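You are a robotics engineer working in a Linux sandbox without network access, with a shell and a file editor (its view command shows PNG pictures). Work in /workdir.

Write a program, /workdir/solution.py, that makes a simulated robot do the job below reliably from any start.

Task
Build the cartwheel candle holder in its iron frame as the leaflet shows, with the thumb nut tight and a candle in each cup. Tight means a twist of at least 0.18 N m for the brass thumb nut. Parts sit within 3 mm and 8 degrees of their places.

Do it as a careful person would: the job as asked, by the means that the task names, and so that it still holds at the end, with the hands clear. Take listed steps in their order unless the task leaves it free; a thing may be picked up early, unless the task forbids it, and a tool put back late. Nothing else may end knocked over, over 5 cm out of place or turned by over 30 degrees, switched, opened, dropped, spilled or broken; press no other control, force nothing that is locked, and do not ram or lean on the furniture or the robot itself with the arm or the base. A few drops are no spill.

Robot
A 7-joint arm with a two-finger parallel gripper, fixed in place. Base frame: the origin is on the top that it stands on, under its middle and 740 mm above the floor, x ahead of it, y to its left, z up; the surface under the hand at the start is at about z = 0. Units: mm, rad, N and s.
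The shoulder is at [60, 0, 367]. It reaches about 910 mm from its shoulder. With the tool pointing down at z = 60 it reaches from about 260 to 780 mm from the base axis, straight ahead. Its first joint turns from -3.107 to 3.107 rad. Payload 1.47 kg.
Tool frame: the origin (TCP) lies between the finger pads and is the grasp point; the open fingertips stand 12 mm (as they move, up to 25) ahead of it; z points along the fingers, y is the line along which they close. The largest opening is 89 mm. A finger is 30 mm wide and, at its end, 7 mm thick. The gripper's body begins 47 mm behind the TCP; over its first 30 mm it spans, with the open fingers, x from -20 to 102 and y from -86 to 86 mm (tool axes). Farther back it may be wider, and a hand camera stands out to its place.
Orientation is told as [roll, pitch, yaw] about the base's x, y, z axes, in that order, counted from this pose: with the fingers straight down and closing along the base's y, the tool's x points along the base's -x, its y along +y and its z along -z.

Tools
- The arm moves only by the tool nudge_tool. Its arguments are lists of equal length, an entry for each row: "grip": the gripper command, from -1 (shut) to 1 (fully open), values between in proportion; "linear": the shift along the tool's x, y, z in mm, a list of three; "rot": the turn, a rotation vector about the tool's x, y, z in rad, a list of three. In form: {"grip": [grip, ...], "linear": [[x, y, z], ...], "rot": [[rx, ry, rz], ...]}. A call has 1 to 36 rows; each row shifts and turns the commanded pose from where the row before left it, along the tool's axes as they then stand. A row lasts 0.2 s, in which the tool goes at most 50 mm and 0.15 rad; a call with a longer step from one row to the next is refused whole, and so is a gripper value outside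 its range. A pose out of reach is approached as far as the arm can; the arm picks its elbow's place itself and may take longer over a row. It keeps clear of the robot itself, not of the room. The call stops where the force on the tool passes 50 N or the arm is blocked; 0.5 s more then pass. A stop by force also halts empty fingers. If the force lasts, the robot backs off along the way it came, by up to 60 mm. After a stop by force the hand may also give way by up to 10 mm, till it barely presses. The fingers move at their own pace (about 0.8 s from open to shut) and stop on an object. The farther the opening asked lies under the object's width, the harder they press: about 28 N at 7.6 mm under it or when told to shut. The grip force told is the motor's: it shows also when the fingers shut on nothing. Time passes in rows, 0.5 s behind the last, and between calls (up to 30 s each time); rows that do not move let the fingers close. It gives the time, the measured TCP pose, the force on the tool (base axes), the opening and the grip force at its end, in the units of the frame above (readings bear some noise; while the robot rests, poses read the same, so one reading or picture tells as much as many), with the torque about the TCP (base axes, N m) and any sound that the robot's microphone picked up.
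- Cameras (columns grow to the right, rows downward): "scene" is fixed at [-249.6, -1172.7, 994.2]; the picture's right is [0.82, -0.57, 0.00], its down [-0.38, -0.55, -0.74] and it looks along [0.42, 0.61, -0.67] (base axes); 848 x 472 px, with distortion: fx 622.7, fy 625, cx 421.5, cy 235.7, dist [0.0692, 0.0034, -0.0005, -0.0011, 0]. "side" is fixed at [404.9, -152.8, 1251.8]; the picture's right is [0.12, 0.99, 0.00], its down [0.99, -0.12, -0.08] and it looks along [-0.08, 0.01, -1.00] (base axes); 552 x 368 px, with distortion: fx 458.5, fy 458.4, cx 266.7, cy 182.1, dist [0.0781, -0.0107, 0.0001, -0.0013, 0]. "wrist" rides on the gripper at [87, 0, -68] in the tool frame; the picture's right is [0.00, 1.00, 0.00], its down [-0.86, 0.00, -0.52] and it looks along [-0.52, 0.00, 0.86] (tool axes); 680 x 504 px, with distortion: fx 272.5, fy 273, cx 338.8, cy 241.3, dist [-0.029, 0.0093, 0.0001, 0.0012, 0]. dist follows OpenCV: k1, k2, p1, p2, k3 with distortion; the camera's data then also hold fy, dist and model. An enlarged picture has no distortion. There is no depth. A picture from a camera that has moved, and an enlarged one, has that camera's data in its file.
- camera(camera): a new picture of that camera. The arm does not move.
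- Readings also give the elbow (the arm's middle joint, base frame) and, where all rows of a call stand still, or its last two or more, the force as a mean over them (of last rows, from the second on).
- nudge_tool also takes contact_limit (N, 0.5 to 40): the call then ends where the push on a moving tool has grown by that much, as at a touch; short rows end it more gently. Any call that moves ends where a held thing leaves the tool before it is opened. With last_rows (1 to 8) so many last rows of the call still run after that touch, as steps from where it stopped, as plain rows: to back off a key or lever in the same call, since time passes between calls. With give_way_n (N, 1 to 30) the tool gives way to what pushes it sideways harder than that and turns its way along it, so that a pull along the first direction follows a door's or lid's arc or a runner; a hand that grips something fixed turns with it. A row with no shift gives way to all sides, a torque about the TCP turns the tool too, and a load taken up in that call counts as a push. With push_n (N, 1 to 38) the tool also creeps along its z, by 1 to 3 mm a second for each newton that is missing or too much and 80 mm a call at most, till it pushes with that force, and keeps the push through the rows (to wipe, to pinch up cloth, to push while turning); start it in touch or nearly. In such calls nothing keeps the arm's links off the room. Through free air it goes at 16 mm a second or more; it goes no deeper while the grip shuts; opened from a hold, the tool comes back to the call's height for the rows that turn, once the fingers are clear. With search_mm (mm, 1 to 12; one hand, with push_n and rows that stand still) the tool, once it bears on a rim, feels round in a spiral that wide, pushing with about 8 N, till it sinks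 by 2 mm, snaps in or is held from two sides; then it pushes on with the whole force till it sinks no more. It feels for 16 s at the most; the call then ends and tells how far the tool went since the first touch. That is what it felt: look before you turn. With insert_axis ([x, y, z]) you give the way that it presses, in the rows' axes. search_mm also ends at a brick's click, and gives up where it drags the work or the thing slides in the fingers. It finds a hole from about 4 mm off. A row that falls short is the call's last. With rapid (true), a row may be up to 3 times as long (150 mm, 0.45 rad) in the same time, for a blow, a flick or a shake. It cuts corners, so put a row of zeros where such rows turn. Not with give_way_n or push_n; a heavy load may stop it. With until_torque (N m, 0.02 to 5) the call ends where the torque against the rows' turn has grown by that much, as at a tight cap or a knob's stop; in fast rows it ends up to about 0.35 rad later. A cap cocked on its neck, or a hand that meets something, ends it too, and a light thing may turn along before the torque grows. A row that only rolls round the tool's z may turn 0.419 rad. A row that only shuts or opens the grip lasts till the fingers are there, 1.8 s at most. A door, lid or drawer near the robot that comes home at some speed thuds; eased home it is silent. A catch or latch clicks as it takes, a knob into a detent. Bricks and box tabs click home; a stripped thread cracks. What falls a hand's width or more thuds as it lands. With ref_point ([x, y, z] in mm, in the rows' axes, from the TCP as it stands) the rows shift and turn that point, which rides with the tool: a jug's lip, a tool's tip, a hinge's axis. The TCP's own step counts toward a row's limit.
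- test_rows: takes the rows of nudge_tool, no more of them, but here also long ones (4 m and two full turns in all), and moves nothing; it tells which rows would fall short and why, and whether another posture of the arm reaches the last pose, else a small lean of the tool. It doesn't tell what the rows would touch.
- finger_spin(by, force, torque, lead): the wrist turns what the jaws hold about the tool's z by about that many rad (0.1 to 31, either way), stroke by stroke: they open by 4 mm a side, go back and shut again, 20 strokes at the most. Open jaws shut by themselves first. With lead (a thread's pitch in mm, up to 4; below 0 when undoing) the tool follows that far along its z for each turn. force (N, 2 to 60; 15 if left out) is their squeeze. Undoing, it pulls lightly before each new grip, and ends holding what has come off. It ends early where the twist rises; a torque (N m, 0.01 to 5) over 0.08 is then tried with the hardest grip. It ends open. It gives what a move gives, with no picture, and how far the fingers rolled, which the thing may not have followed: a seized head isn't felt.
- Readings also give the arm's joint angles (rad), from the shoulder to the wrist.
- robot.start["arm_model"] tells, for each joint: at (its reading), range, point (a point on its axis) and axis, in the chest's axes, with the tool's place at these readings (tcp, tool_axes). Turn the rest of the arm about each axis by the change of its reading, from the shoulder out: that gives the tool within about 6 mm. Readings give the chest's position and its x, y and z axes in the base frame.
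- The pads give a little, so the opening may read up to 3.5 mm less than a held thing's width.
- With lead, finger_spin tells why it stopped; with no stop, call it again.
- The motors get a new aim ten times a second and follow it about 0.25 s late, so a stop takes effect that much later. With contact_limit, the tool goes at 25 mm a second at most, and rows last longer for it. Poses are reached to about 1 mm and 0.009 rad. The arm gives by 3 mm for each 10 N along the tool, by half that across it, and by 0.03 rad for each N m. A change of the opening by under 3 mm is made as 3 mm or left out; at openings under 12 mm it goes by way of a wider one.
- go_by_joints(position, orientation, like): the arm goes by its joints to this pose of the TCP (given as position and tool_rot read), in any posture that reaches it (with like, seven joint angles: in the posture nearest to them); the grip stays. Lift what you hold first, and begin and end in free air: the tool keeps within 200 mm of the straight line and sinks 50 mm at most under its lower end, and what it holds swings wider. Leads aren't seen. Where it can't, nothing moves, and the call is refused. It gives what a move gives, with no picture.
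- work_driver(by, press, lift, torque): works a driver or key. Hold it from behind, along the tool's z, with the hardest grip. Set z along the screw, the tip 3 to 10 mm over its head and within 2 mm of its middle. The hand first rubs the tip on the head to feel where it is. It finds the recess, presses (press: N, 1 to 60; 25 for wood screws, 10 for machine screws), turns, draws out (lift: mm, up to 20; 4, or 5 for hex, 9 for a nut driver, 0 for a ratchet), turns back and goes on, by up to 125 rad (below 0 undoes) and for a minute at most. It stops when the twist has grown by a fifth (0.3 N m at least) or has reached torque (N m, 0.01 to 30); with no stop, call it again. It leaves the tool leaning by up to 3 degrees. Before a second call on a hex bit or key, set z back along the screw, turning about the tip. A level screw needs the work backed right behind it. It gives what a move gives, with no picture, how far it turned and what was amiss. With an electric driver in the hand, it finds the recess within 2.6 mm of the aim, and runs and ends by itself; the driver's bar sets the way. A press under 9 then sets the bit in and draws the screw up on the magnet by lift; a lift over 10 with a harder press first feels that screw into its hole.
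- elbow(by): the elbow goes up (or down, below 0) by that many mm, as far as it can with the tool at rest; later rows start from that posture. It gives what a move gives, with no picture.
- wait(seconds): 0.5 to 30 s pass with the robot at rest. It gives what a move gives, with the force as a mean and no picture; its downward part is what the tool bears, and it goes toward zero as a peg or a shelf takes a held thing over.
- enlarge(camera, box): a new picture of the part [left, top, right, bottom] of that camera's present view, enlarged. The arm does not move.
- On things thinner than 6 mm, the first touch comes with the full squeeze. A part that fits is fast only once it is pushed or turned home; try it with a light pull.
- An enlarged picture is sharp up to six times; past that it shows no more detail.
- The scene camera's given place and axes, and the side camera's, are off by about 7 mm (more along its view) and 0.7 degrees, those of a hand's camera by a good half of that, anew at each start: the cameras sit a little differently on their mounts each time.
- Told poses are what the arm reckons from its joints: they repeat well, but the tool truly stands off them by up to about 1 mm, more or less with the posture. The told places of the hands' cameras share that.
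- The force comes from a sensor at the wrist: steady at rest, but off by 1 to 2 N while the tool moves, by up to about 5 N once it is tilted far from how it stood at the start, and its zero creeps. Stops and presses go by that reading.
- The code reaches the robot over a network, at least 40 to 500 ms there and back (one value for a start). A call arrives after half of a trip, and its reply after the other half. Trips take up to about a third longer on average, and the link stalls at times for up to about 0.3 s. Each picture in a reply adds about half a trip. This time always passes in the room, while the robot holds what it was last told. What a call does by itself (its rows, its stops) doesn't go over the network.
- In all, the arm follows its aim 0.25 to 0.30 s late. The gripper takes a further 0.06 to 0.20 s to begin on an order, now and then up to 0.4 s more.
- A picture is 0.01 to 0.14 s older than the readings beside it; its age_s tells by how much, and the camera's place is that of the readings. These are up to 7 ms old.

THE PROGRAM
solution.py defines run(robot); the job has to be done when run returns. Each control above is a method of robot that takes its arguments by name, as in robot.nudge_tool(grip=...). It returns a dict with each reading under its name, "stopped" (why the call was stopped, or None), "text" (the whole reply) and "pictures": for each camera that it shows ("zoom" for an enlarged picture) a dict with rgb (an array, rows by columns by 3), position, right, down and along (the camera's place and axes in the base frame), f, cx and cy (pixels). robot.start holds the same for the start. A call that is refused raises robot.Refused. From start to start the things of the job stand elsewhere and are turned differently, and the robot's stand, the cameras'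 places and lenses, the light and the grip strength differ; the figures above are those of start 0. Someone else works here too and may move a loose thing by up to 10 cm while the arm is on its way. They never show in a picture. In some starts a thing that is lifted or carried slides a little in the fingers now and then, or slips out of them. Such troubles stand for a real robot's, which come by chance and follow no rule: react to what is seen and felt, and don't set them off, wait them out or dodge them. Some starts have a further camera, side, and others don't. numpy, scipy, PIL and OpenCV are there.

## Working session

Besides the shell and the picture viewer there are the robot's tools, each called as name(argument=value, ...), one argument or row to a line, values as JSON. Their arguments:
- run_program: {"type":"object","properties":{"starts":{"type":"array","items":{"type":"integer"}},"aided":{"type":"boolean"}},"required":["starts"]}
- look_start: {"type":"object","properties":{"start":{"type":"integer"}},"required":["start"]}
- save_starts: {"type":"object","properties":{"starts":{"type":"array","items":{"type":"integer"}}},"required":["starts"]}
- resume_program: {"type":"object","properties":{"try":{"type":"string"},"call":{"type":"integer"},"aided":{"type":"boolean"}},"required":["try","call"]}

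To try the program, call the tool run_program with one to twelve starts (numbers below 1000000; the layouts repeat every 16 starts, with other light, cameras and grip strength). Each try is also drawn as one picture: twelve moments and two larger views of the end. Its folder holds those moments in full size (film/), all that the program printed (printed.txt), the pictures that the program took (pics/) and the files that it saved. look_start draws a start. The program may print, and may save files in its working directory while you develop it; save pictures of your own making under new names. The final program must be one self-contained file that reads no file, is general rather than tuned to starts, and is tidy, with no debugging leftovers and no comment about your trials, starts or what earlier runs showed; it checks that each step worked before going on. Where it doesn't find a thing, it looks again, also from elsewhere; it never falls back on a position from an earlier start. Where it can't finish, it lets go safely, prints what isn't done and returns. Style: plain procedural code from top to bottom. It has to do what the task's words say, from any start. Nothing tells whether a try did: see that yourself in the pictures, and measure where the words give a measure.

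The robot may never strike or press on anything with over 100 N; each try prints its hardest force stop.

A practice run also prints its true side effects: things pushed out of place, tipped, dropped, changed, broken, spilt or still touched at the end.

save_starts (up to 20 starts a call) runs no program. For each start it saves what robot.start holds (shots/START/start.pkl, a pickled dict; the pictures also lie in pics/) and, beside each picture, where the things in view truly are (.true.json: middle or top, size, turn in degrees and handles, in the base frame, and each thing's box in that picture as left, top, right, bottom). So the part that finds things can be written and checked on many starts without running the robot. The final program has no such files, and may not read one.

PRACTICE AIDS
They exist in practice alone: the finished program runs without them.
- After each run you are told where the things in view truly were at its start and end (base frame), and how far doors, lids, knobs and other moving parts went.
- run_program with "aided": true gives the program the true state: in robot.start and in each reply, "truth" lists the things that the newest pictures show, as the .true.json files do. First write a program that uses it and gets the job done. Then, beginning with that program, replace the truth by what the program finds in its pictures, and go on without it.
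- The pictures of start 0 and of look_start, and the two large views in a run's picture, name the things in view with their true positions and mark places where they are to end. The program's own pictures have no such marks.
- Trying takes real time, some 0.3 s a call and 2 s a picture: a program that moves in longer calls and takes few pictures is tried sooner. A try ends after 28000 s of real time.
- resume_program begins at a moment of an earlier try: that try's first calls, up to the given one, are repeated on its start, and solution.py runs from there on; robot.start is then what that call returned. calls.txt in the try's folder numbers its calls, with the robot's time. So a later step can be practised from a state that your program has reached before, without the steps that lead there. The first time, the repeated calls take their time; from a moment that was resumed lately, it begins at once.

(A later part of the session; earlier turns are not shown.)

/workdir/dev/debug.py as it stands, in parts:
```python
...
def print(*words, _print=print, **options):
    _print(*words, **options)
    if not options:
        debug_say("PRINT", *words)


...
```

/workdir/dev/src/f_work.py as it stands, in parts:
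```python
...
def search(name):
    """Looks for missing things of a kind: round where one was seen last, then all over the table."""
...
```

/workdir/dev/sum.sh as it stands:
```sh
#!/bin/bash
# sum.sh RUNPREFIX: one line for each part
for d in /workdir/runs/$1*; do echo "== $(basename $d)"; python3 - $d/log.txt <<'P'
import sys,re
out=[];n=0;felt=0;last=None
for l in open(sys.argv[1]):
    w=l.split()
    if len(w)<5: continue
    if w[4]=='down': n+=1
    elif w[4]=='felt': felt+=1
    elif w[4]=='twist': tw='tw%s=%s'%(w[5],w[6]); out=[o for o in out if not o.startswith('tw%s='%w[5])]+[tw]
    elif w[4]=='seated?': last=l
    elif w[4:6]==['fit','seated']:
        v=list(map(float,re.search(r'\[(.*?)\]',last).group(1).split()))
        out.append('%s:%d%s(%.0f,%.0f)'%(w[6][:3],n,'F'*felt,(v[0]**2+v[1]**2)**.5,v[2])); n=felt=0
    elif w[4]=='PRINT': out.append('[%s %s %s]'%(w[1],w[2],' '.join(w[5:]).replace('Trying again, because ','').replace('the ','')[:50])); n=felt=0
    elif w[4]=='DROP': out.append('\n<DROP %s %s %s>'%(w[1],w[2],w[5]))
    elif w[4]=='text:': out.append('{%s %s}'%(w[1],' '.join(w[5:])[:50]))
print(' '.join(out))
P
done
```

```bash
cd /workdir; cat dev/src/c_cam.py dev/src/d_find.py
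```

```text
# ---------------------------------------------------------------- the wrist camera

def read_camera_model():
    picture = S.robot.start["pictures"]["wrist"]
    camera = shift(*picture["position"])
    camera[:3, :3] = Rotation.from_matrix(np.array([picture[axis] for axis in ("right", "down", "along")]).T).as_matrix()
    S.mount = inverse(S.tool) @ camera
    S.told_mount = S.mount  #dbg
    S.lens = Record(size=np.array(picture["rgb"].shape[1::-1]), f=picture["f"],
                    centre=np.array([picture["cx"], picture["cy"]]))


def make_view(rgb, f, centre, tool, gap):
    tones = cv2.GaussianBlur(np.sqrt(rgb.astype(np.float32) / 255), (0, 0), 0.8)
    return Record(rgb=rgb, tones=tones, f=f, centre=np.array(centre), tool=tool, gap=gap)


def photograph(points, margin):
    """An enlarged picture from the wrist camera that shows the points and this many mm around them."""
    seen = apply(inverse(S.tool @ S.mount), np.atleast_2d(points))
    depth = np.maximum(seen[:, 2:], 40)
    low = (S.lens.centre + S.lens.f * (seen[:, :2] - margin) / depth).min(0).clip(0, S.lens.size)
    high = (S.lens.centre + S.lens.f * (seen[:, :2] + margin) / depth).max(0).clip(0, S.lens.size)
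    half = max(0.2, ((high - low) / S.lens.size).max()) * S.lens.size / 2
    middle = np.clip((low + high) / 2, half, S.lens.size - half)
    window = np.rint(np.r_[middle - half, middle + half]).astype(int).tolist()
    picture = S.robot.enlarge(camera="wrist", box=window)["pictures"]["zoom"]
    view = make_view(np.array(picture["rgb"]), picture["f"], (picture["cx"], picture["cy"]), S.tool, S.gap)
    debug_view(view)  #dbg
    return view


def project(view, points):
    """Pixels and depths of points in the base frame."""
    seen = apply(inverse(view.tool @ S.mount), points)
    return view.centre + view.f * seen[..., :2] / np.maximum(seen[..., 2:], 1), seen[..., 2]


def in_picture(view, pixels, margin=3):
    return ((pixels > margin) & (pixels < np.array(view.rgb.shape[1::-1]) - 1 - margin)).all(-1)


def sample(image, pixels):
    return cv2.remap(image, pixels.astype(np.float32), None, cv2.INTER_LINEAR, borderMode=cv2.BORDER_REPLICATE)


def pose_to_see(point, reach, yaw, slant=0.0):
    """The tool pose that has the point in the clear upper half of the picture, seen at this slant from above."""
    camera = flat(*point, yaw - PI / 2) @ turn((PI - slant) * X) @ shift(z=-reach) @ turn(-0.28 * X)
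    return camera @ inverse(S.mount)


def ramp(value, none, full):
    return np.clip((value - none) / (full - none), 0, 1)


def likeness(material, tones):
    """How much (0 to 1) these colours look like the material."""
    red, green, blue = np.moveaxis(np.log((tones ** 2 + 0.012) / S.white), -1, 0)
    warm, yellow = red - blue, 2 * green - red - blue
    if material == "iron":
        return ramp(warm, 0.45, 0.3) * ramp(red, -0.7, -1.1)
    if material == "table":
        return ramp(np.abs(warm), 0.35, 0.2) * ramp(red, -0.9, -0.5) * ramp(yellow, 0.3, 0.15)
    if material == "pine":
        return ramp(warm, 0.2, 0.32) * ramp(warm, 0.68, 0.55) * ramp(red, -0.8, -0.4)
    golden = ramp(yellow / np.maximum(warm, 0.4), 0.17, 0.3)
    return ramp(warm, 0.42, 0.62) * dict(wood=1 - golden, brass=golden, wax=golden * ramp(warm, 1.6, 1.25))[material]


def silhouette(shape, corners, size, used=None):
    """The pixels that the shape covers when the corners of its faces lie at these pixels."""
    mask = np.zeros(size, np.uint8)
    corners, ends = np.rint(np.clip(corners, -1e4, 1e4) * 8).astype(np.int32), np.r_[shape.starts[1:], len(corners)]
    for start, end in np.c_[shape.starts, ends][slice(None) if used is None else used].tolist():
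        cv2.fillPoly(mask, [corners[start:end]], 1, shift=3)
    return mask


# ---------------------------------------------------------------- fitting shapes to the edges in pictures

def in_sight(view, points, things):
    """Which points lie in the picture, hidden neither by the things nor by the hand."""
    pixels, depth = project(view, points)
    seen, eye = in_picture(view, pixels) & (depth > 20), (view.tool @ S.mount)[:3, 3]
    for thing in [Record(shape=hand_shape(round(view.gap)), pose=view.tool), *things]:
        seen[seen] = ~behind(thing.shape, thing.pose, eye, points[seen])
    return seen


def visible_edges(thing, view, others):
    """Points on the thing's edges that this view should show, with their directions and weights."""
    shape = thing.shape
    rays = (inverse(thing.pose) @ view.tool @ S.mount)[:3, 3] - shape.points
    left, right = (rays * shape.left).sum(1) > 0, (rays * shape.right).sum(1) > 0
    points = apply(thing.pose, shape.points)
    index = np.flatnonzero(((left != right) | left & shape.sharp) & in_picture(view, project(view, points)[0]))
    index = index[::1 + len(index) // 900]
    index = index[in_sight(view, points[index], [*others, thing])]
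    return points[index], shape.along[index] @ thing.pose[:3, :3].T, shape.weight[index], (left != right)[index]


def edge_profiles(thing, view, others, about, reach):
    """The contrast across each visible edge point, and how the point moves with the thing and with the camera."""
    points, along, weights, turning = visible_edges(thing, view, others)
    if len(points) < 8:
        return None
    camera = view.tool @ S.mount
    pixels, depth = project(view, points)
    tangent = unit(project(view, points + 0.1 * along)[0] - pixels)
    normal = tangent @ [[0, 1], [-1, 0]]
    scale = view.f / np.median(depth)
    half = int(2 * max(2.5, reach * scale)) + 1
    line = pixels[:, None] + normal[:, None] * np.arange(-half - 6, half + 7)[:, None] / 2
    tones = sum(sample(view.tones, line + k * tangent[:, None]) for k in (-2, 0, 2)) / 3
    mask = silhouette(thing.shape, project(view, apply(thing.pose, thing.shape.tails))[0], view.rgb.shape[:2])
    before, after = sample(mask, pixels[:, None] + normal[:, None] * [[-3], [3]]).T.astype(int)
    outline = turning * (before - after)
    like = cv2.blur(likeness(thing.shape.material, tones), (5, 1))
    gain = np.clip(0.5 + 0.7 * outline[:, None] * (like[:, 2:-10] - like[:, 10:-2]), 0, 1)
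    push = np.c_[normal, -(normal * (pixels - view.centre)).sum(1) / view.f] * (view.f / depth)[:, None]
    local = push @ camera[:3, :3].T @ about[:3, :3]
    rates = np.c_[local, np.cross(apply(inverse(about), points), local),
                  -push, -np.cross(apply(inverse(camera), points), push)]
    return Record(contrast=norm(tones[:, 7:-5] - tones[:, 5:-7]), gain=gain, rates=rates, scale=scale, half=half,
                  weights=weights * np.where(outline, 1, 0.5 * before * after), outline=outline != 0)


def nearest_edges(found):
    """How far (pixels) the picture's edge lies from each edge point, and how clear it is."""
    contrast, rows = found.contrast, np.arange(len(found.contrast))
    peaks = (contrast[:, 1:-1] >= contrast[:, 2:]) & (contrast[:, 1:-1] > contrast[:, :-2])
    offsets = np.arange(1 - found.half, found.half)
    best = (peaks * np.sqrt(contrast * found.gain ** 2)[:, 1:-1] * np.exp(-(offsets / found.half) ** 2)).argmax(1)
    a, b, c = (contrast[rows, best + k] for k in range(3))
    fraction = np.clip((a - c) / np.minimum(2 * (a - 2 * b + c), -1e-9), -0.5, 0.5)
    clear = (b * found.gain[rows, best + 1]) ** 2
    return (offsets[best] + fraction) / 2, peaks[rows, best] * clear / (clear + 0.012 ** 2)


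def twist(step):
    return shift(*step[:3]) @ turn(step[3:])


def fit(thing, views, spread, about=None, others=None, riders=(), mount_spread=np.zeros(6)):
    """Moves the thing's pose onto the edges in the views and returns the share of its edges that are seen there.

    spread tells how far it may be off along and about the axes of the pose `about` (by default the base's axes
    at its middle), mount_spread the same for the camera on its mount. The riders move with the thing.
    The thing's evidence grows with each of its edges that is seen and falls with each that is not."""
    about = shift(*centre_of(thing)) if about is None else about
    group = [(one, one.pose, [other for other in (S.things if others is None else others) if other is not one])
             for one in (thing, *riders)]
    spread, state, mount = np.r_[spread, mount_spread], np.zeros(12), S.mount
    doubt = 2.5 * max(spread[:3].max(), spread[3:6].max() * thing.shape.radius / 2, spread[6:9].max())
    share = 0.0
    for stage, reach in enumerate((doubt, min(doubt / 2, 2), min(doubt / 4, 1), 0.5, 0.4)):
        founds = [edge_profiles(one, view, rest, about @ twist(state[:6]), reach) for one, _, rest in group for view in views]
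        founds = [found for found in founds if found]
        if not founds:
            return 0.0
        if stage == 0:
            state = best_guess(founds, spread)
        else:
            offsets, clear = np.hstack([nearest_edges(found) for found in founds])
            rates = np.vstack([found.rates for found in founds]) * spread
            outline = np.concatenate([found.outline for found in founds])
            weights = np.concatenate([found.weights for found in founds]) * np.where(outline, 1, stage / 4) + 1e-9
            noise = np.concatenate([np.full(len(f.weights), np.hypot(0.4, f.scale * reach / 4)) for f in founds])
            prior, step = state / np.maximum(spread, 1e-12), np.zeros(12)
            for _ in range(6):
                misfit = (offsets - rates @ step) / noise
                w = weights * clear / (1 + misfit ** 2) / noise ** 2 * min(1, 60 * len(founds) / weights.sum())
                step = np.linalg.solve(rates.T * w @ rates + np.eye(12), rates.T * w @ offsets - prior)
            state = state + step * spread
            hits = clear * (np.abs(misfit) < 2)
            share, thing.evidence = np.average(hits, weights=weights * (0.3 + outline)), (hits - 0.25) @ weights
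        for one, first, _ in group:
            one.pose = about @ twist(state[:6]) @ inverse(about) @ first
        S.mount = mount @ twist(state[6:])
    return share


def best_guess(founds, spread):
    """Among many guesses, the step that brings most edge points onto contrast."""
    draws = np.random.default_rng(0).normal(size=(1200, 12))
    guesses = np.zeros((1, 12))
    for width in (1.1, 0.4, 0.15):
        guesses = np.vstack([guesses, np.repeat(guesses, 1200 // len(guesses), 0) + width * draws * (spread > 0)])
        merit = 0
        for found in founds:
            some = slice(None, None, 1 + len(found.weights) // 250)
            contrast = (found.gain * found.contrast / (found.contrast + 0.05))[some]
            blur = max(0.5, width * found.half / 12)
            contrast = np.pad(cv2.GaussianBlur(contrast, (0, 1), blur), ((0, 0), (1, 1)))
            cells = np.rint(2 * (guesses * spread) @ found.rates[some].T).astype(int) + found.half + 1
            cells = np.clip(cells, 0, contrast.shape[1] - 1)
            merit += contrast[np.arange(len(contrast)), cells] @ found.weights[some] * some.step
        merit = merit * (1 - 0.004 * (guesses ** 2).sum(1))
        guesses = guesses[np.argsort(-merit)[:30]]
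    return guesses[0] * spread


def centre_of(thing):
    return apply(thing.pose, thing.shape.middle)


# ---------------------------------------------------------------- finding things

def read_white(views):
    """The table's colour: the commonest bright grey."""
    colours = np.vstack([view.tones[::8, ::8].reshape(-1, 3) for view in views]) ** 2
    S.white = np.median(colours[(colours.min(1) > 0.35) & (colours.min(1) > 0.8 * colours.max(1))], 0)


def covered(view, things):
    """The pixels of the view that show the hand or one of the things."""
    mask = np.zeros(view.rgb.shape[:2], np.uint8)
    for thing in [Record(shape=hand_shape(round(view.gap)), pose=view.tool), *things]:
        pixels, depth = project(view, apply(thing.pose, thing.shape.tails))
        if in_picture(view, pixels, -300).any():
            mask |= silhouette(thing.shape, pixels, mask.shape, np.minimum.reduceat(depth, thing.shape.starts) > 5)
    return mask


def blind(view, thing):
    """The pixels that tell nothing of the thing: they show the robot, the leaflet's page or something of its colour."""
    material = thing.shape.material
    alike = ("brass", "wax") if material in ("brass", "wax") else (material,)
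    mask = covered(view, [other for other in S.things if other is not thing and other.shape.material in alike])
    if material == "iron":
        mask = mask > covered(view, [other for other in S.things if other.seat and other.shape.material == "wood"])
    pages = [Record(shape=leaflet_shape(False), pose=leaflet.pose) for leaflet in things_of("leaflet")]
    return mask | covered(view, [other for other in things_of("stand") + things_of("candle") if other is not thing] + pages) > 0


def plan_view(views, images, cells, z):
    """The images laid out on the level z, each cell mostly from the view that sees it most steeply."""
    points = np.dstack([cells, np.full(cells.shape[:2], z)]).astype(np.float32)
    total, weights = 0, 1e-12
    for view, image in zip(views, images):
        pixels = project(view, points)[0]
        steep = unit((view.tool @ S.mount)[:3, 3] - points)[..., 2]
        values = sample(image, pixels)
        weight = in_picture(view, pixels, 0) * np.isfinite(values) * steep ** 16
        total, weights = total + weight * np.nan_to_num(values), weights + weight
    return (total / weights).astype(np.float32)


def grid(middle, half, cell):
    steps = np.arange(-half, half + 1, cell)
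    return np.stack(np.meshgrid(middle[0] + steps, middle[1] + steps), -1)


def find_leaflet(views):
    """The leaflet is where dark drawings and blank paper lie at the right places and heights."""
    rows = {48: ([-100, 100], [-175, -25, 25, 175]), 125: ([-150, -50, 50, 150], [-230, 230]), 170: ([], [-150, -50, 50, 150]),
            225: ([-150, -50, 50, 150], []), 288: ([-170, -110, -50, 50, 110, 170], [])}
    cells, inks = grid(S.shoulder, 900, 6), []
    for view in views:
        red = cv2.resize(view.tones[..., 0], None, fx=0.5, fy=0.5, interpolation=cv2.INTER_AREA)
        ink = np.minimum(cv2.morphologyEx(red, cv2.MORPH_BLACKHAT, np.ones((17, 17))), 0.2)
        inks.append(cv2.resize(cv2.GaussianBlur(ink, (0, 0), 5), view.rgb.shape[1::-1]))
    layers = {up: plan_view(views, inks, cells, apply(SHEET, up * Y)[2]) for up in rows}
    guesses = []
    for yaw in np.arange(-PI, PI, 0.04):
        score = 0
        for up, (dark, blank) in rows.items():
            for side in dark + blank:
                offset = np.rint(apply(turn(yaw * Z) @ SHEET, np.array([side, up, 0]))[1::-1] / -6).astype(int)
                score = score + np.roll(np.minimum(layers[up], 0.08), offset, (0, 1)) * (1 if side in dark else -1)
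        guesses.append((score.max(), yaw, np.unravel_index(score.argmax(), score.shape)))
    _, yaw, cell = max(guesses)
    leaflet = Record(kind="leaflet", shape=leaflet_shape(), pose=flat(*cells[cell], 0, yaw), seat=None)
    fit(leaflet, views, [8, 8, 0, 0, 0, 0.04])
    leaflet.score = fit(leaflet, views, [2, 2, 0, 0, 0, 0.01])
    return leaflet


def yaws_for(kind, rest, step):
    """The turns to try for a thing that rests this way."""
    period = kind.period if rest[2, 2] > 0.99 else 2 * PI
    return np.linspace(0, period, max(1, int(period * kind.shape.radius / step)), endpoint=False)


def candidates(name, views, masks, middle, half, cell=3.0):
    """Poses, the best first, at which the kind's outline is filled with its colour and has little of it around."""
    kind, cells = S.kinds[name], grid(middle, half, cell)
    images = [np.where(mask, np.nan, likeness(kind.shape.material, view.tones)).astype(np.float32)
              for view, mask in zip(views, masks)]
    grounds = [np.maximum(covered(view, S.things), likeness("table", view.tones)).astype(np.float32) for view in views]
    z = min(15, kind.shape.middle[2] + kind.rests[0][2, 3])
    colour = plan_view(views, images, cells, z)
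    clutter = np.maximum(colour, 0.7 - plan_view(views, grounds, cells, z))
    size = int(kind.shape.radius / cell) + 7
    best, poses, which = np.zeros_like(colour), [], np.zeros(colour.shape, int)
    for rest in kind.rests:
        for yaw in yaws_for(kind, rest, 9):
            poses.append(turn(yaw * Z) @ rest)
            inside = silhouette(kind.shape, apply(poses[-1], kind.shape.tails)[:, :2] / cell + size, (2 * size + 1,) * 2)
            around = cv2.dilate(inside, np.ones((9, 9))) - cv2.dilate(inside, np.ones((3, 3)))
            score = cv2.filter2D(colour, -1, inside / inside.sum()) - cv2.filter2D(clutter, -1, around / around.sum())
            which[score > best], best = len(poses) - 1, np.maximum(best, score)
    peaks = np.argwhere((best == cv2.dilate(best, np.ones((9, 9)))) & (best > 0.3))
    peaks = sorted(map(tuple, peaks), key=lambda peak: -best[peak])
    return [shift(*cells[peak]) @ poses[which[peak]] for peak in peaks[:kind.count + 5]]


def visible_share(thing, view):
    points = apply(thing.pose, thing.shape.cloud[::1 + len(thing.shape.cloud) // 60])
    return in_sight(view, points, [other for other in S.things if other is not thing and other.kind != "block"]).mean()


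def steepness(thing, view):
    return unit((view.tool @ S.mount)[:3, 3] - centre_of(thing))[2]


def best_views(thing, views, count=3):
    """The views that show most of the thing."""
    seen = [visible_share(thing, view) * max(0.6, steepness(thing, view)) for view in views]
    return [views[i] for i in np.argsort(seen)[::-1][:count] if seen[i] > max(0.2, 0.6 * max(seen))]


def presence(thing, views):
    """How well (0 to 1) the thing's outline in the views is filled with its colour, with none of it around."""
    sums = np.full(5, 1e-9)
    for view in views:
        pixels, depth = project(view, apply(thing.pose, thing.shape.tails))
        if depth.min() < 20 or not in_picture(view, pixels).any():
            continue
        width = 2 * int(6 * view.f / depth.mean()) + 1
        inside = silhouette(thing.shape, pixels, view.rgb.shape[:2])
        around = cv2.dilate(inside, np.ones((width, width))) > inside
        clear = ~blind(view, thing)
        filled, spilled = (likeness(thing.shape.material, view.tones[clear & (mask > 0)]) for mask in (inside, around))
        sums += filled.sum(), len(filled), spilled.sum(), len(spilled), inside.sum()
    return sums[0] / max(sums[1], 0.6 * sums[4]) * (1 - sums[2] / sums[3]) ** (1 if thing.kind == "frame" else 2)


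def refit(thing, views, doubt):
    """Slides and turns a resting thing onto its picture; returns how sure it is that it is there."""
    kind = S.kinds[thing.kind]
    spin = 0 if thing.pose[2, 2] > 0.99 and not kind.period else doubt * min(0.05, 1.5 / kind.shape.radius)
    if thing.kind == "rim" and doubt > 2:
        fit(thing, views, [doubt, doubt, 0, 0, 0, spin])
        fit(thing, views, [0, 0, 0, 0, 0, doubt / 25], about=thing.pose)
    thing.share = fit(thing, views, [doubt, doubt, 0, 0, 0, spin])
    if thing.kind == "cup":
        thing.share = fit(thing, views, [1.5, 1.5, 0.5, 0, 0, spin / 3])
    thing.score = thing.share ** 0.25 * presence(thing, views)
    return thing.score


def merit(thing):
    return thing.score * thing.share


def settle(name, pose, views):
    """The thing of this kind that fits the views best near the pose, in any of the ways that it may rest."""
    kind, poses = S.kinds[name], [pose]
    views = best_views(make_thing(name, pose), views)
    x, y, _ = apply(pose, kind.shape.middle)
    if name == "hub":
        poses += [pose @ turn(angle * Z) for angle in (-PI / 9, PI / 9)]
    if name == "cup" and pose[2, 3] < 5:
        poses = [flat(x, y, 0, yaw) @ rest for rest in kind.rests for yaw in yaws_for(kind, rest, 20)]
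    tries = [make_thing(name, pose) for pose in poses]
    for thing in tries:
        if refit(thing, views, 4) < 0.2:
            break
    return max(tries, key=merit)


def block_seats(name):
    """Where the block holds candles and cups."""
    z = dict(candle=5, cup=10.5).get(name)
    return [block.pose @ shift(x, y, z) for block in things_of("block") for x in (-35, 35) for y in (-80, 0, 80) if z]


def find(name, views, middle, half):
    """Adds the things of this kind that the views show and that are not known yet."""
    def wanted():
        return len(things_of(name)) < S.kinds[name].count

    def accept(poses):
        for thing in sorted((settle(name, pose, views) for pose in poses), key=lambda thing: -thing.score):
            debug_find(thing)  #dbg
            if wanted() and min(thing.score, presence(thing, best_views(thing, views))) > (0.25 if name == "frame" else 0.5):
                S.things.append(thing)
    if wanted():
        accept(block_seats(name))
    if wanted():
        known = [thing for thing in S.things if thing.kind != "block"]
        accept(candidates(name, views, [covered(view, known) for view in views], middle, half))


def attitudes(name, step):
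    """Turns, about this far apart, that a thing of this kind may have when it lies anyhow."""
    if name in ("rim", "spoke"):
        tilts = np.arange(0, 0.8, step) if name == "spoke" else np.arange(-0.5, 0.6, step)
        rolls = [-0.13, 0, 0.13] if name == "rim" and step < 0.3 else [0]
        return [turn(yaw * Z) @ turn(side * X + tilt * Y) for tilt in tilts for side in rolls
                for yaw in np.arange(0, 2 * PI, step / 2)]
    return [turn(yaw * Z) @ turn(tilt * Y) for tilt in np.linspace(0, PI, 1 + round(PI / step))
            for yaw in np.linspace(0, 2 * PI, 1 + int(2 * PI * np.sin(tilt) / step), endpoint=False)]


def match_outlines(name, views, spot, half, step):
    """Poses near the spot, in any attitude and the best first, whose outlines in the views hold most of the colour."""
    shape = S.kinds[name].shape
    cells, heights = grid(spot, half, half / 16).reshape(-1, 2), np.arange(max(5, spot[2] - half), spot[2] + half, half / 16)
    places, layers, matches = np.stack([level(cells, z) for z in heights]), [], []
    for view in views:
        middle, depth = project(view, spot)
        zoom = min(1, 30 / shape.radius * depth / view.f)
        colour = np.where(blind(view, make_thing(name, None)), 0, likeness(shape.material, view.tones) - 0.4)
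        colour = cv2.resize(colour.astype(np.float32), None, fx=zoom, fy=zoom, interpolation=cv2.INTER_AREA)
        layers.append((view, colour, middle, zoom, (project(view, places)[0] + 0.5) * zoom - 0.5))
    for attitude in attitudes(name, step):
        pose, filled = attitude @ shift(*-shape.middle), 0
        corners = apply(pose, shape.tails)
        for view, colour, middle, zoom, pixels in layers:
            inside = silhouette(shape, (project(view, spot + corners)[0] - middle) * zoom + 35, (71, 71))
            filled += sample(cv2.filter2D(colour, -1, inside.astype(np.float32), borderType=cv2.BORDER_CONSTANT), pixels)
        filled[heights + corners[:, 2].min() < -3] = -np.inf
        matches.append((filled.max(), shift(*places[np.unravel_index(filled.argmax(), filled.shape)]) @ pose))
    return [pose for _, pose in sorted(matches, key=lambda match: -match[0])]


def make_out(name, views, spot):
    """The thing of this kind, lying anyhow near the spot, that fits the views best."""
    kind = S.kinds[name]
    spot = apply(match_outlines(name, views, spot * [1, 1, 0] + 40 * Z, 50, 0.5)[0], kind.shape.middle)
    spins = dict(hub=[0 * Z, 0.35 * Z, -0.35 * Z], spoke=[0 * X, 0.5 * X, -0.5 * X]).get(name, [0 * Z])
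    tries = [make_thing(name, pose @ turn(spin))
             for pose in match_outlines(name, views, spot, 16, 0.25)[:9 // len(spins)] for spin in spins]
    levers = np.sqrt(kind.shape.cloud.var(0).sum() - kind.shape.cloud.var(0))
    for thing in tries:
        for doubt in (3, 3, 1.5, 0.8):
            spread = np.r_[[doubt] * 3, doubt / np.maximum(levers, 20)]
            thing.share = fit(thing, views, spread, about=thing.pose @ shift(*kind.shape.middle))
        thing.score, thing.tumbled = thing.share ** 0.25 * presence(thing, views), True

    def belief(thing):
        sunk = -apply(thing.pose, kind.shape.cloud)[:, 2].min()
        debug_say("      try", centre_of(thing), thing.pose[:3, 2], thing.score, thing.share, thing.evidence, sunk)  #dbg
        return thing.evidence * thing.score * ramp(sunk, 6, 2.5) * (1 if thing.tumbled else 1.15)
    best = max(tries, key=belief)
    axis = best.pose[:3, 2]
    for rest in kind.rests:
        yaw = heading(best.pose) if kind.period else np.arctan2(axis[1], axis[0])
        tries.append(make_thing(name, flat(*centre_of(best)[:2], 0, yaw) @ rest))
        refit(tries[-1], views, 2)
    return max(tries, key=belief)
```

```bash
cd /workdir; ls runs | tail -20; cat dev/s.sh dev/resume.py tmp/t12.py; dev/s.sh 031_start12 170 | grep -v " try " | sed -n 1,120p
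```

```text
024_start1
024_start4
024_start5
024_start6
025_start4
026_start4
027_start5
028_start10
028_start7
028_start8
028_start9
029_start7
030_start10
030_start11
030_start8
030_start9
031_start12
031_start13
031_start14
031_start15
#!/bin/bash
/workdir/dev/sum.sh $1 | sed 's/\[c[0-9]* p[0-9]* arm was stopped on its way: dropped on purpose.\]//g; s/{[^}]*}//g; s/([0-2],-\?[0-2])//g; s/\b[a-z][a-z][a-z]:0 //g; s/arm was stopped on its way: stopped in row/SLIP?/g; s/\[c[0-9]* p[0-9]* The [^]]*\]//g' | cut -c1-${2:-420}
"""resume.py RUN CALL [body.py]: a solution.py that goes on from the saved state."""
import sys,glob,base64,subprocess
f=sorted(glob.glob('/workdir/runs/*%s/s%04d_*.pkl'%(sys.argv[1],int(sys.argv[2]))))[0]
body=open(sys.argv[3]).read() if len(sys.argv)>3 else 'def body():\n    build()\n    print("Not seated:", [seat.kind for seat in S.seats if seat.part is None])\n'
open('/workdir/tmp/x_resume.py','w').write(body+"\n\ndef run(robot):\n    import base64\n    debug_load(base64.b64decode(%r))\n    S.robot = robot\n    body()\n"%base64.b64encode(open(f,'rb').read()))
subprocess.run(['python3','/workdir/dev/build.py','dev','/workdir/tmp/x_resume.py']); print(f)
exec(open('/workdir/dev/lib.py').read())
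import time
from collections import Counter
load_state(sys.argv[1],int(sys.argv[2]))
S.whim=0
p=loose(sys.argv[3])[0]; print(centre_of(p),p.pose[:3,2],p.tumbled,'radius',radius_of(centre_of(p)))
map_obstacles(p)
opts=grips(p); C=Counter(); best=[]
for o in opts:
    T=o.tool; above=shift(z=45)@T
    if too_far(T): C['far']+=1; continue
    r=min(room(T,o.width+o.play),room(T,o.width),room(above,o.width+o.play))
    k='room' if r<.5 else 'reach' if reach(T) is None or reach(above) is None else 'jump' if np.abs(reach(T)-reach(above)).max()>.8 else 'ok'
    C[k]+=1; best.append((-r,k,round(o.cost,1),o.play,o.width,to_polar(T)[3:],o.held[2,2].round(2)))
print(C)
for b in sorted(best,key=lambda b:b[0])[:6]: print(*b)
for b in [b for b in sorted(best,key=lambda b:b[2]) if b[1]=='ok'][:4]: print(*b)
== 031_start12
rim:1 rim:1 
<DROP c80 p24 rim>  rim:1 
<DROP c120 p36 hub>  hub:2 spo:1 spo:1 
<DROP c208 p61 spoke>  [c226 p68 fingers did not close well on spoke.] [c247 p75 fingers did not close well on spoke.] [c291 p91 spoke does not go into its seat.] [c306 p
<DROP c472 p147 nut>  [c493 p157 a nut is not to be seen.] [c524 p170 hand cannot get at a nut.] [c528 p170 hand cannot get at a nut.] [c532 p170 hand cannot get at a nut
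```

```bash
cd /workdir; cat dev/last.sh; grep -v " try " runs/031_start12/printed.txt | awk '/DROP|drop/{c++} c>=3' | cut -c1-200 | sed -n 1,150p | grep -n "grip\|gap\|examined\|Trying\|rest\|down\|felt\|astray\|aside" | head -90
```

```text
#!/bin/bash
# last.sh [regex] [width] [RUN]: the compact log of the newest run
d=$(ls -d /workdir/runs/*${3} | tail -1); echo $d
grep -v "changed by as much\| travel \| fit \| find " $d/log.txt | sed 's/^ *[0-9.]* //; s/ cpu\([0-9]*\)/ \1s/; s/  */ /g; s/\[ /[/g; s/ \]/]/g; s/Trying again, because //' | grep -E "${1:-DROP|grip|PRINT|examined|aside|gone|near|gap .* off|seated|text}" | cut -c1-${2:-125}
1:Trying again, because the arm was stopped on its way: dropped on purpose.
2:Trying again, because the fingers did not close well on the spoke.
3:Trying again, because the fingers did not close well on the spoke.
4:Trying again, because the spoke does not go into its seat.
5:Trying again, because the spoke does not go into its seat.
6:Trying again, because there is no room to put the spoke down.
7:Trying again, because the spoke does not go into its seat.
8:Trying again, because there is no room to put the spoke down.
9:Trying again, because the arm was stopped on its way: dropped on purpose.
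10:Trying again, because a nut is not to be seen.
11:Trying again, because the hand cannot get at a nut.
12:Trying again, because the hand cannot get at a nut.
13:Trying again, because the hand cannot get at a nut.
14:Trying again, because the hand cannot get at a nut.
15:Trying again, because the hand cannot get at a nut.
16:Trying again, because the hand cannot get at a nut.
17:Trying again, because the hand cannot get at a nut.
18:Trying again, because the hand cannot get at a nut.
19:Trying again, because the hand cannot get at a nut.
20:Trying again, because the hand cannot get at a nut.
```

```bash
cd /workdir; dev/last.sh "DROP|grip|PRINT|examined|aside|gone|near|gap .* off|seated|rest|down|felt|astray|held" 170 031_start12 | grep -v " try " | awk '/DROP.*spoke/{c++} c>=1' | head -64
```

```text
c208 p61 129s DROP spoke row 13 of 47 at [186.89 -424.04 66.1] gap 4.0
c208 p61 129s PRINT the arm was stopped on its way: dropped on purpose.
c219 p66 139s examined spoke [184.78 -434.7 8.98] axis [0. -0.01 1.] 0.7 0.59
c219 p66 144s grip spoke [184.78 -434.7 8.98] cost 5.23 play 18 [-0.8 -0.07 1.67]
c221 p67 145s grip spoke [185.91 -434.89 8.98] cost 5.44 play 9 [-0.8 -0.09 1.69]
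c226 p68 146s gap 0.0 off [1.05 -0.29 0.98] share 0.73
c226 p68 146s PRINT the fingers did not close well on the spoke.
c240 p73 154s examined spoke [184.52 -434.61 8.01] axis [-0. -0. 1.] 0.8 0.74
c240 p73 158s grip spoke [184.52 -434.61 8.01] cost 5.57 play 18 [0.78 0.18 -1.34]
c242 p74 159s grip spoke [185.95 -434.16 8.01] cost 5.81 play 18 [0.8 0.11 -1.44]
c247 p75 160s gap 0.0 off [0.54 -0.3 0.89] share 0.83
c247 p75 160s PRINT the fingers did not close well on the spoke.
c248 p75 160s stopped: stopped in row 3: the held thing left the tool; the commanded pose is now the measured one
c261 p80 169s examined spoke [185.42 -434.49 8.44] axis [-0. 0.01 1.] 0.83 0.75
c261 p80 176s grip spoke [216.24 -454.97 7.5] cost 4.09 play 9 [-0.39 0.07 1.4]
c264 p81 178s grip spoke [214.74 -455.88 7.5] cost 4.26 play 9 [-0.39 0.07 1.4]
c269 p82 182s gap 14.8 off [0.36 0.2 0.13] share 0.89
c273 p84 182s held 0.78 [-0.06 0.56 -1.05] [9.9 9.6 0.5] gap 14.8
c274 p84 183s astray 2.82 left [0.75 0.02 -0.85] [1.88 1.67 -3.52]
c275 p84 183s down (0, 0) [0.25 -0.58 12.45] [-1.4 0.2 0.4]
c277 p84 183s down [1. 0.] [0.85 0.42 12.85] [-1.6 -0.1 0.5]
c279 p84 183s down [0. 1.] [0.05 0.82 0.85] [-1.7 -0.3 1.]
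c281 p85 184s held 0.67 [-0.22 -0.15 -3.49] [3.37 -126.49 5.53] gap 14.8
c281 p85 184s rest [0.13 1.24 5.93] [-65.91 106.02 -10.21]
c284 p87 184s held 0.57 [-0.22 0.05 0.97] [1.2 52.4 -5.93] gap 14.8
c285 p87 185s astray 9.76 left [-0.19 -0.24 0.41] [-4.85 -1.3 -0.36]
c287 p89 186s held 0.54 [-0.69 -0.11 -5.95] [-1. -197.45 1.82] gap 14.8
c288 p89 187s astray 26.05 left [-0.44 0.13 0.8] [-8.86 2.51 3.88]
c290 p91 188s held 0.5 [0.5 -0.25 -7.64] [-8.11 -247.1 7.16] gap 14.8
c291 p91 189s astray 34.08 left [0.13 0.19 1.79] [4.38 5.23 -5.06]
c291 p91 189s PRINT the spoke does not go into its seat.
c296 p93 190s held 0.35 [-4.86 -0.35 -2.22] [-6.3 143.51 11.44] gap 15.2
c297 p93 191s astray 22.81 left [0.16 -0.34 2.5] [0.61 -2.65 -3.16]
c299 p95 192s held 0.46 [3.83 0.21 -6.31] [-5.79 212.14 1.86] gap 14.8
c300 p95 193s astray 28.35 left [0.61 -4.2 2.74] [-9.45 -4. -2.05]
c302 p97 194s held 0.37 [-3.15 0.21 0.05] [-4.5 -141.32 -17.93] gap 14.8
c303 p97 195s astray 15.3 left [0.52 0.77 -3.26] [-1.58 0.56 -3.11]
c305 p99 195s held 0.44 [5.15 0.17 0.59] [3.72 142.45 -3.72] gap 14.8
c306 p99 196s astray 18.49 left [-0.31 1.93 -3.52] [-0.13 2.37 4.16]
c306 p99 196s PRINT the spoke does not go into its seat.
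c307 p99 196s PRINT there is no room to put the spoke down.
c311 p101 197s held 0.57 [-0.06 0.05 1.23] [6.86 -106.69 -0.44] gap 14.8
c312 p101 198s astray 12.68 left [-0.05 0.4 -1.14] [3.43 -1.02 4.01]
c314 p103 199s held 0.6 [-2.9 0.08 -4.67] [0.66 -160.26 -6.29] gap 14.8
c315 p103 200s astray 20.08 left [-0.08 0.53 1.62] [4.59 3.16 -0.57]
c317 p105 201s held 0.78 [5.42 0.3 6.13] [-6.62 217.06 -1.53] gap 14.8
c318 p105 202s astray 27.54 left [0.58 -0.08 -1.16] [-3.13 -1.87 -0.]
c320 p107 202s held 0.57 [-1.49 -0.44 -2.6] [7.91 -83.85 10.63] gap 14.8
c321 p107 203s astray 10.37 left [-0.61 -0.59 -0.1] [-4.26 1.91 -4.69]
c321 p107 203s PRINT the spoke does not go into its seat.
c325 p107 203s PRINT there is no room to put the spoke down.
c330 p109 204s held 0.72 [2.72 0.18 2.96] [1.89 101.56 -8.72] gap 14.8
c331 p109 205s astray 13.38 left [0. 0.46 -0.32] [6.83 3.31 -4.16]
c333 p111 206s held 0.7 [-0.02 0.03 -0.01] [-0.63 0.81 0.12] gap 14.8
c334 p111 207s astray 1.37 left [0.52 0.52 0.49] [0.2 5.32 3.78]
c335 p111 207s down (0, 0) [0.42 0.02 11.59] [-1. 0. 0.]
c337 p111 207s down [1. 0.] [0.82 0.32 13.39] [-0.6 -1.6 1.]
c339 p111 207s down [0. 1.] [-0.98 1.52 13.39] [-1. -0.3 0.4]
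c341 p111 207s down [-1. 0.] [-0.68 -0.38 1.19] [-0.6 0.1 0.]
c343 p112 207s held 0.86 [-0.07 0.01 -0.43] [0.93 6.34 -3.03] gap 14.8
c343 p112 207s rest [-0.19 -0.41 1.02] [8.6 -5.15 1.57]
c347 p113 208s seated? 0.88 0.95 [-0.1 -0.28 0.78] 0.02
c347 p113 213s grip spoke [184.57 -435.3 8.44] cost 1.55 play 18 [0.1 0.01 -1.39]
c350 p114 215s grip spoke [185.41 -434.44 8.44] cost 1.56 play 18 [0.1 0.01 -1.39]
```

```bash
cd /workdir; cat > tmp/mine.py <<'E'
import re,glob,numpy as np
from collections import defaultdict
R=defaultdict(list)
for f in sorted(glob.glob('runs/0[123]*/log.txt')):
    last=None
    for l in open(f):
        m=re.search(r' grip (\w+) \[([^\]]*)\] cost \S+ play (\S+) \[([^\]]*)\]',l)
        if m: last=(m.group(1),np.array(m.group(4).split(),float),f.split('/')[1],np.array(m.group(2).split(),float))
        m=re.search(r' gap (\S+) off',l)
        if m and last:
            R[last[0]].append((round(float(np.hypot(*last[1][:2])),1),float(m.group(1)),last[2],last[3][2]))
for k,v in R.items():
    print(k)
    for lean in sorted({x[0] for x in v}):
        g=[x[1] for x in v if x[0]==lean]
        print('  ',lean,len(g),min(g),max(g), [(x[2],x[3]) for x in v if x[0]==lean and x[1]<5][:4])
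E
python3 tmp/mine.py; python3 dev/show.py 031_start12 2 1 67 74 81 84
```

```text
rim
   0.0 105 27.9 30.5 []
   0.1 5 27.9 28.2 []
   0.2 19 27.9 30.5 []
   0.3 1 28.1 28.1 []
   0.4 4 27.9 28.1 []
hub
   0.0 26 55.0 55.3 []
   0.2 2 55.0 55.2 []
   0.6 1 55.2 55.2 []
spoke
   0.0 92 4.1 15.4 [('030_start8', np.float64(7.5))]
   0.1 5 14.7 15.2 []
   0.2 9 14.8 15.1 []
   0.3 2 15.2 15.4 []
   0.4 14 14.8 15.2 []
   0.6 1 14.8 14.8 []
   0.8 2 0.0 0.0 [('031_start12', np.float64(8.98)), ('031_start12', np.float64(8.01))]
   0.9 1 15.4 15.4 []
washer
   0.0 22 11.9 22.1 []
nut
   0.0 22 21.5 27.8 []
   0.1 1 27.8 27.8 []
   0.6 1 27.5 27.5 []
   0.7 3 27.8 28.1 []
cup
   0.0 17 28.0 42.5 []
   0.1 6 28.0 29.0 []
   0.2 9 28.8 28.9 []
   0.3 1 28.3 28.3 []
   0.4 4 28.3 28.8 []
   0.7 1 28.1 28.1 []
candle
   0.0 14 21.1 21.7 []
   0.2 7 21.1 21.6 []
```

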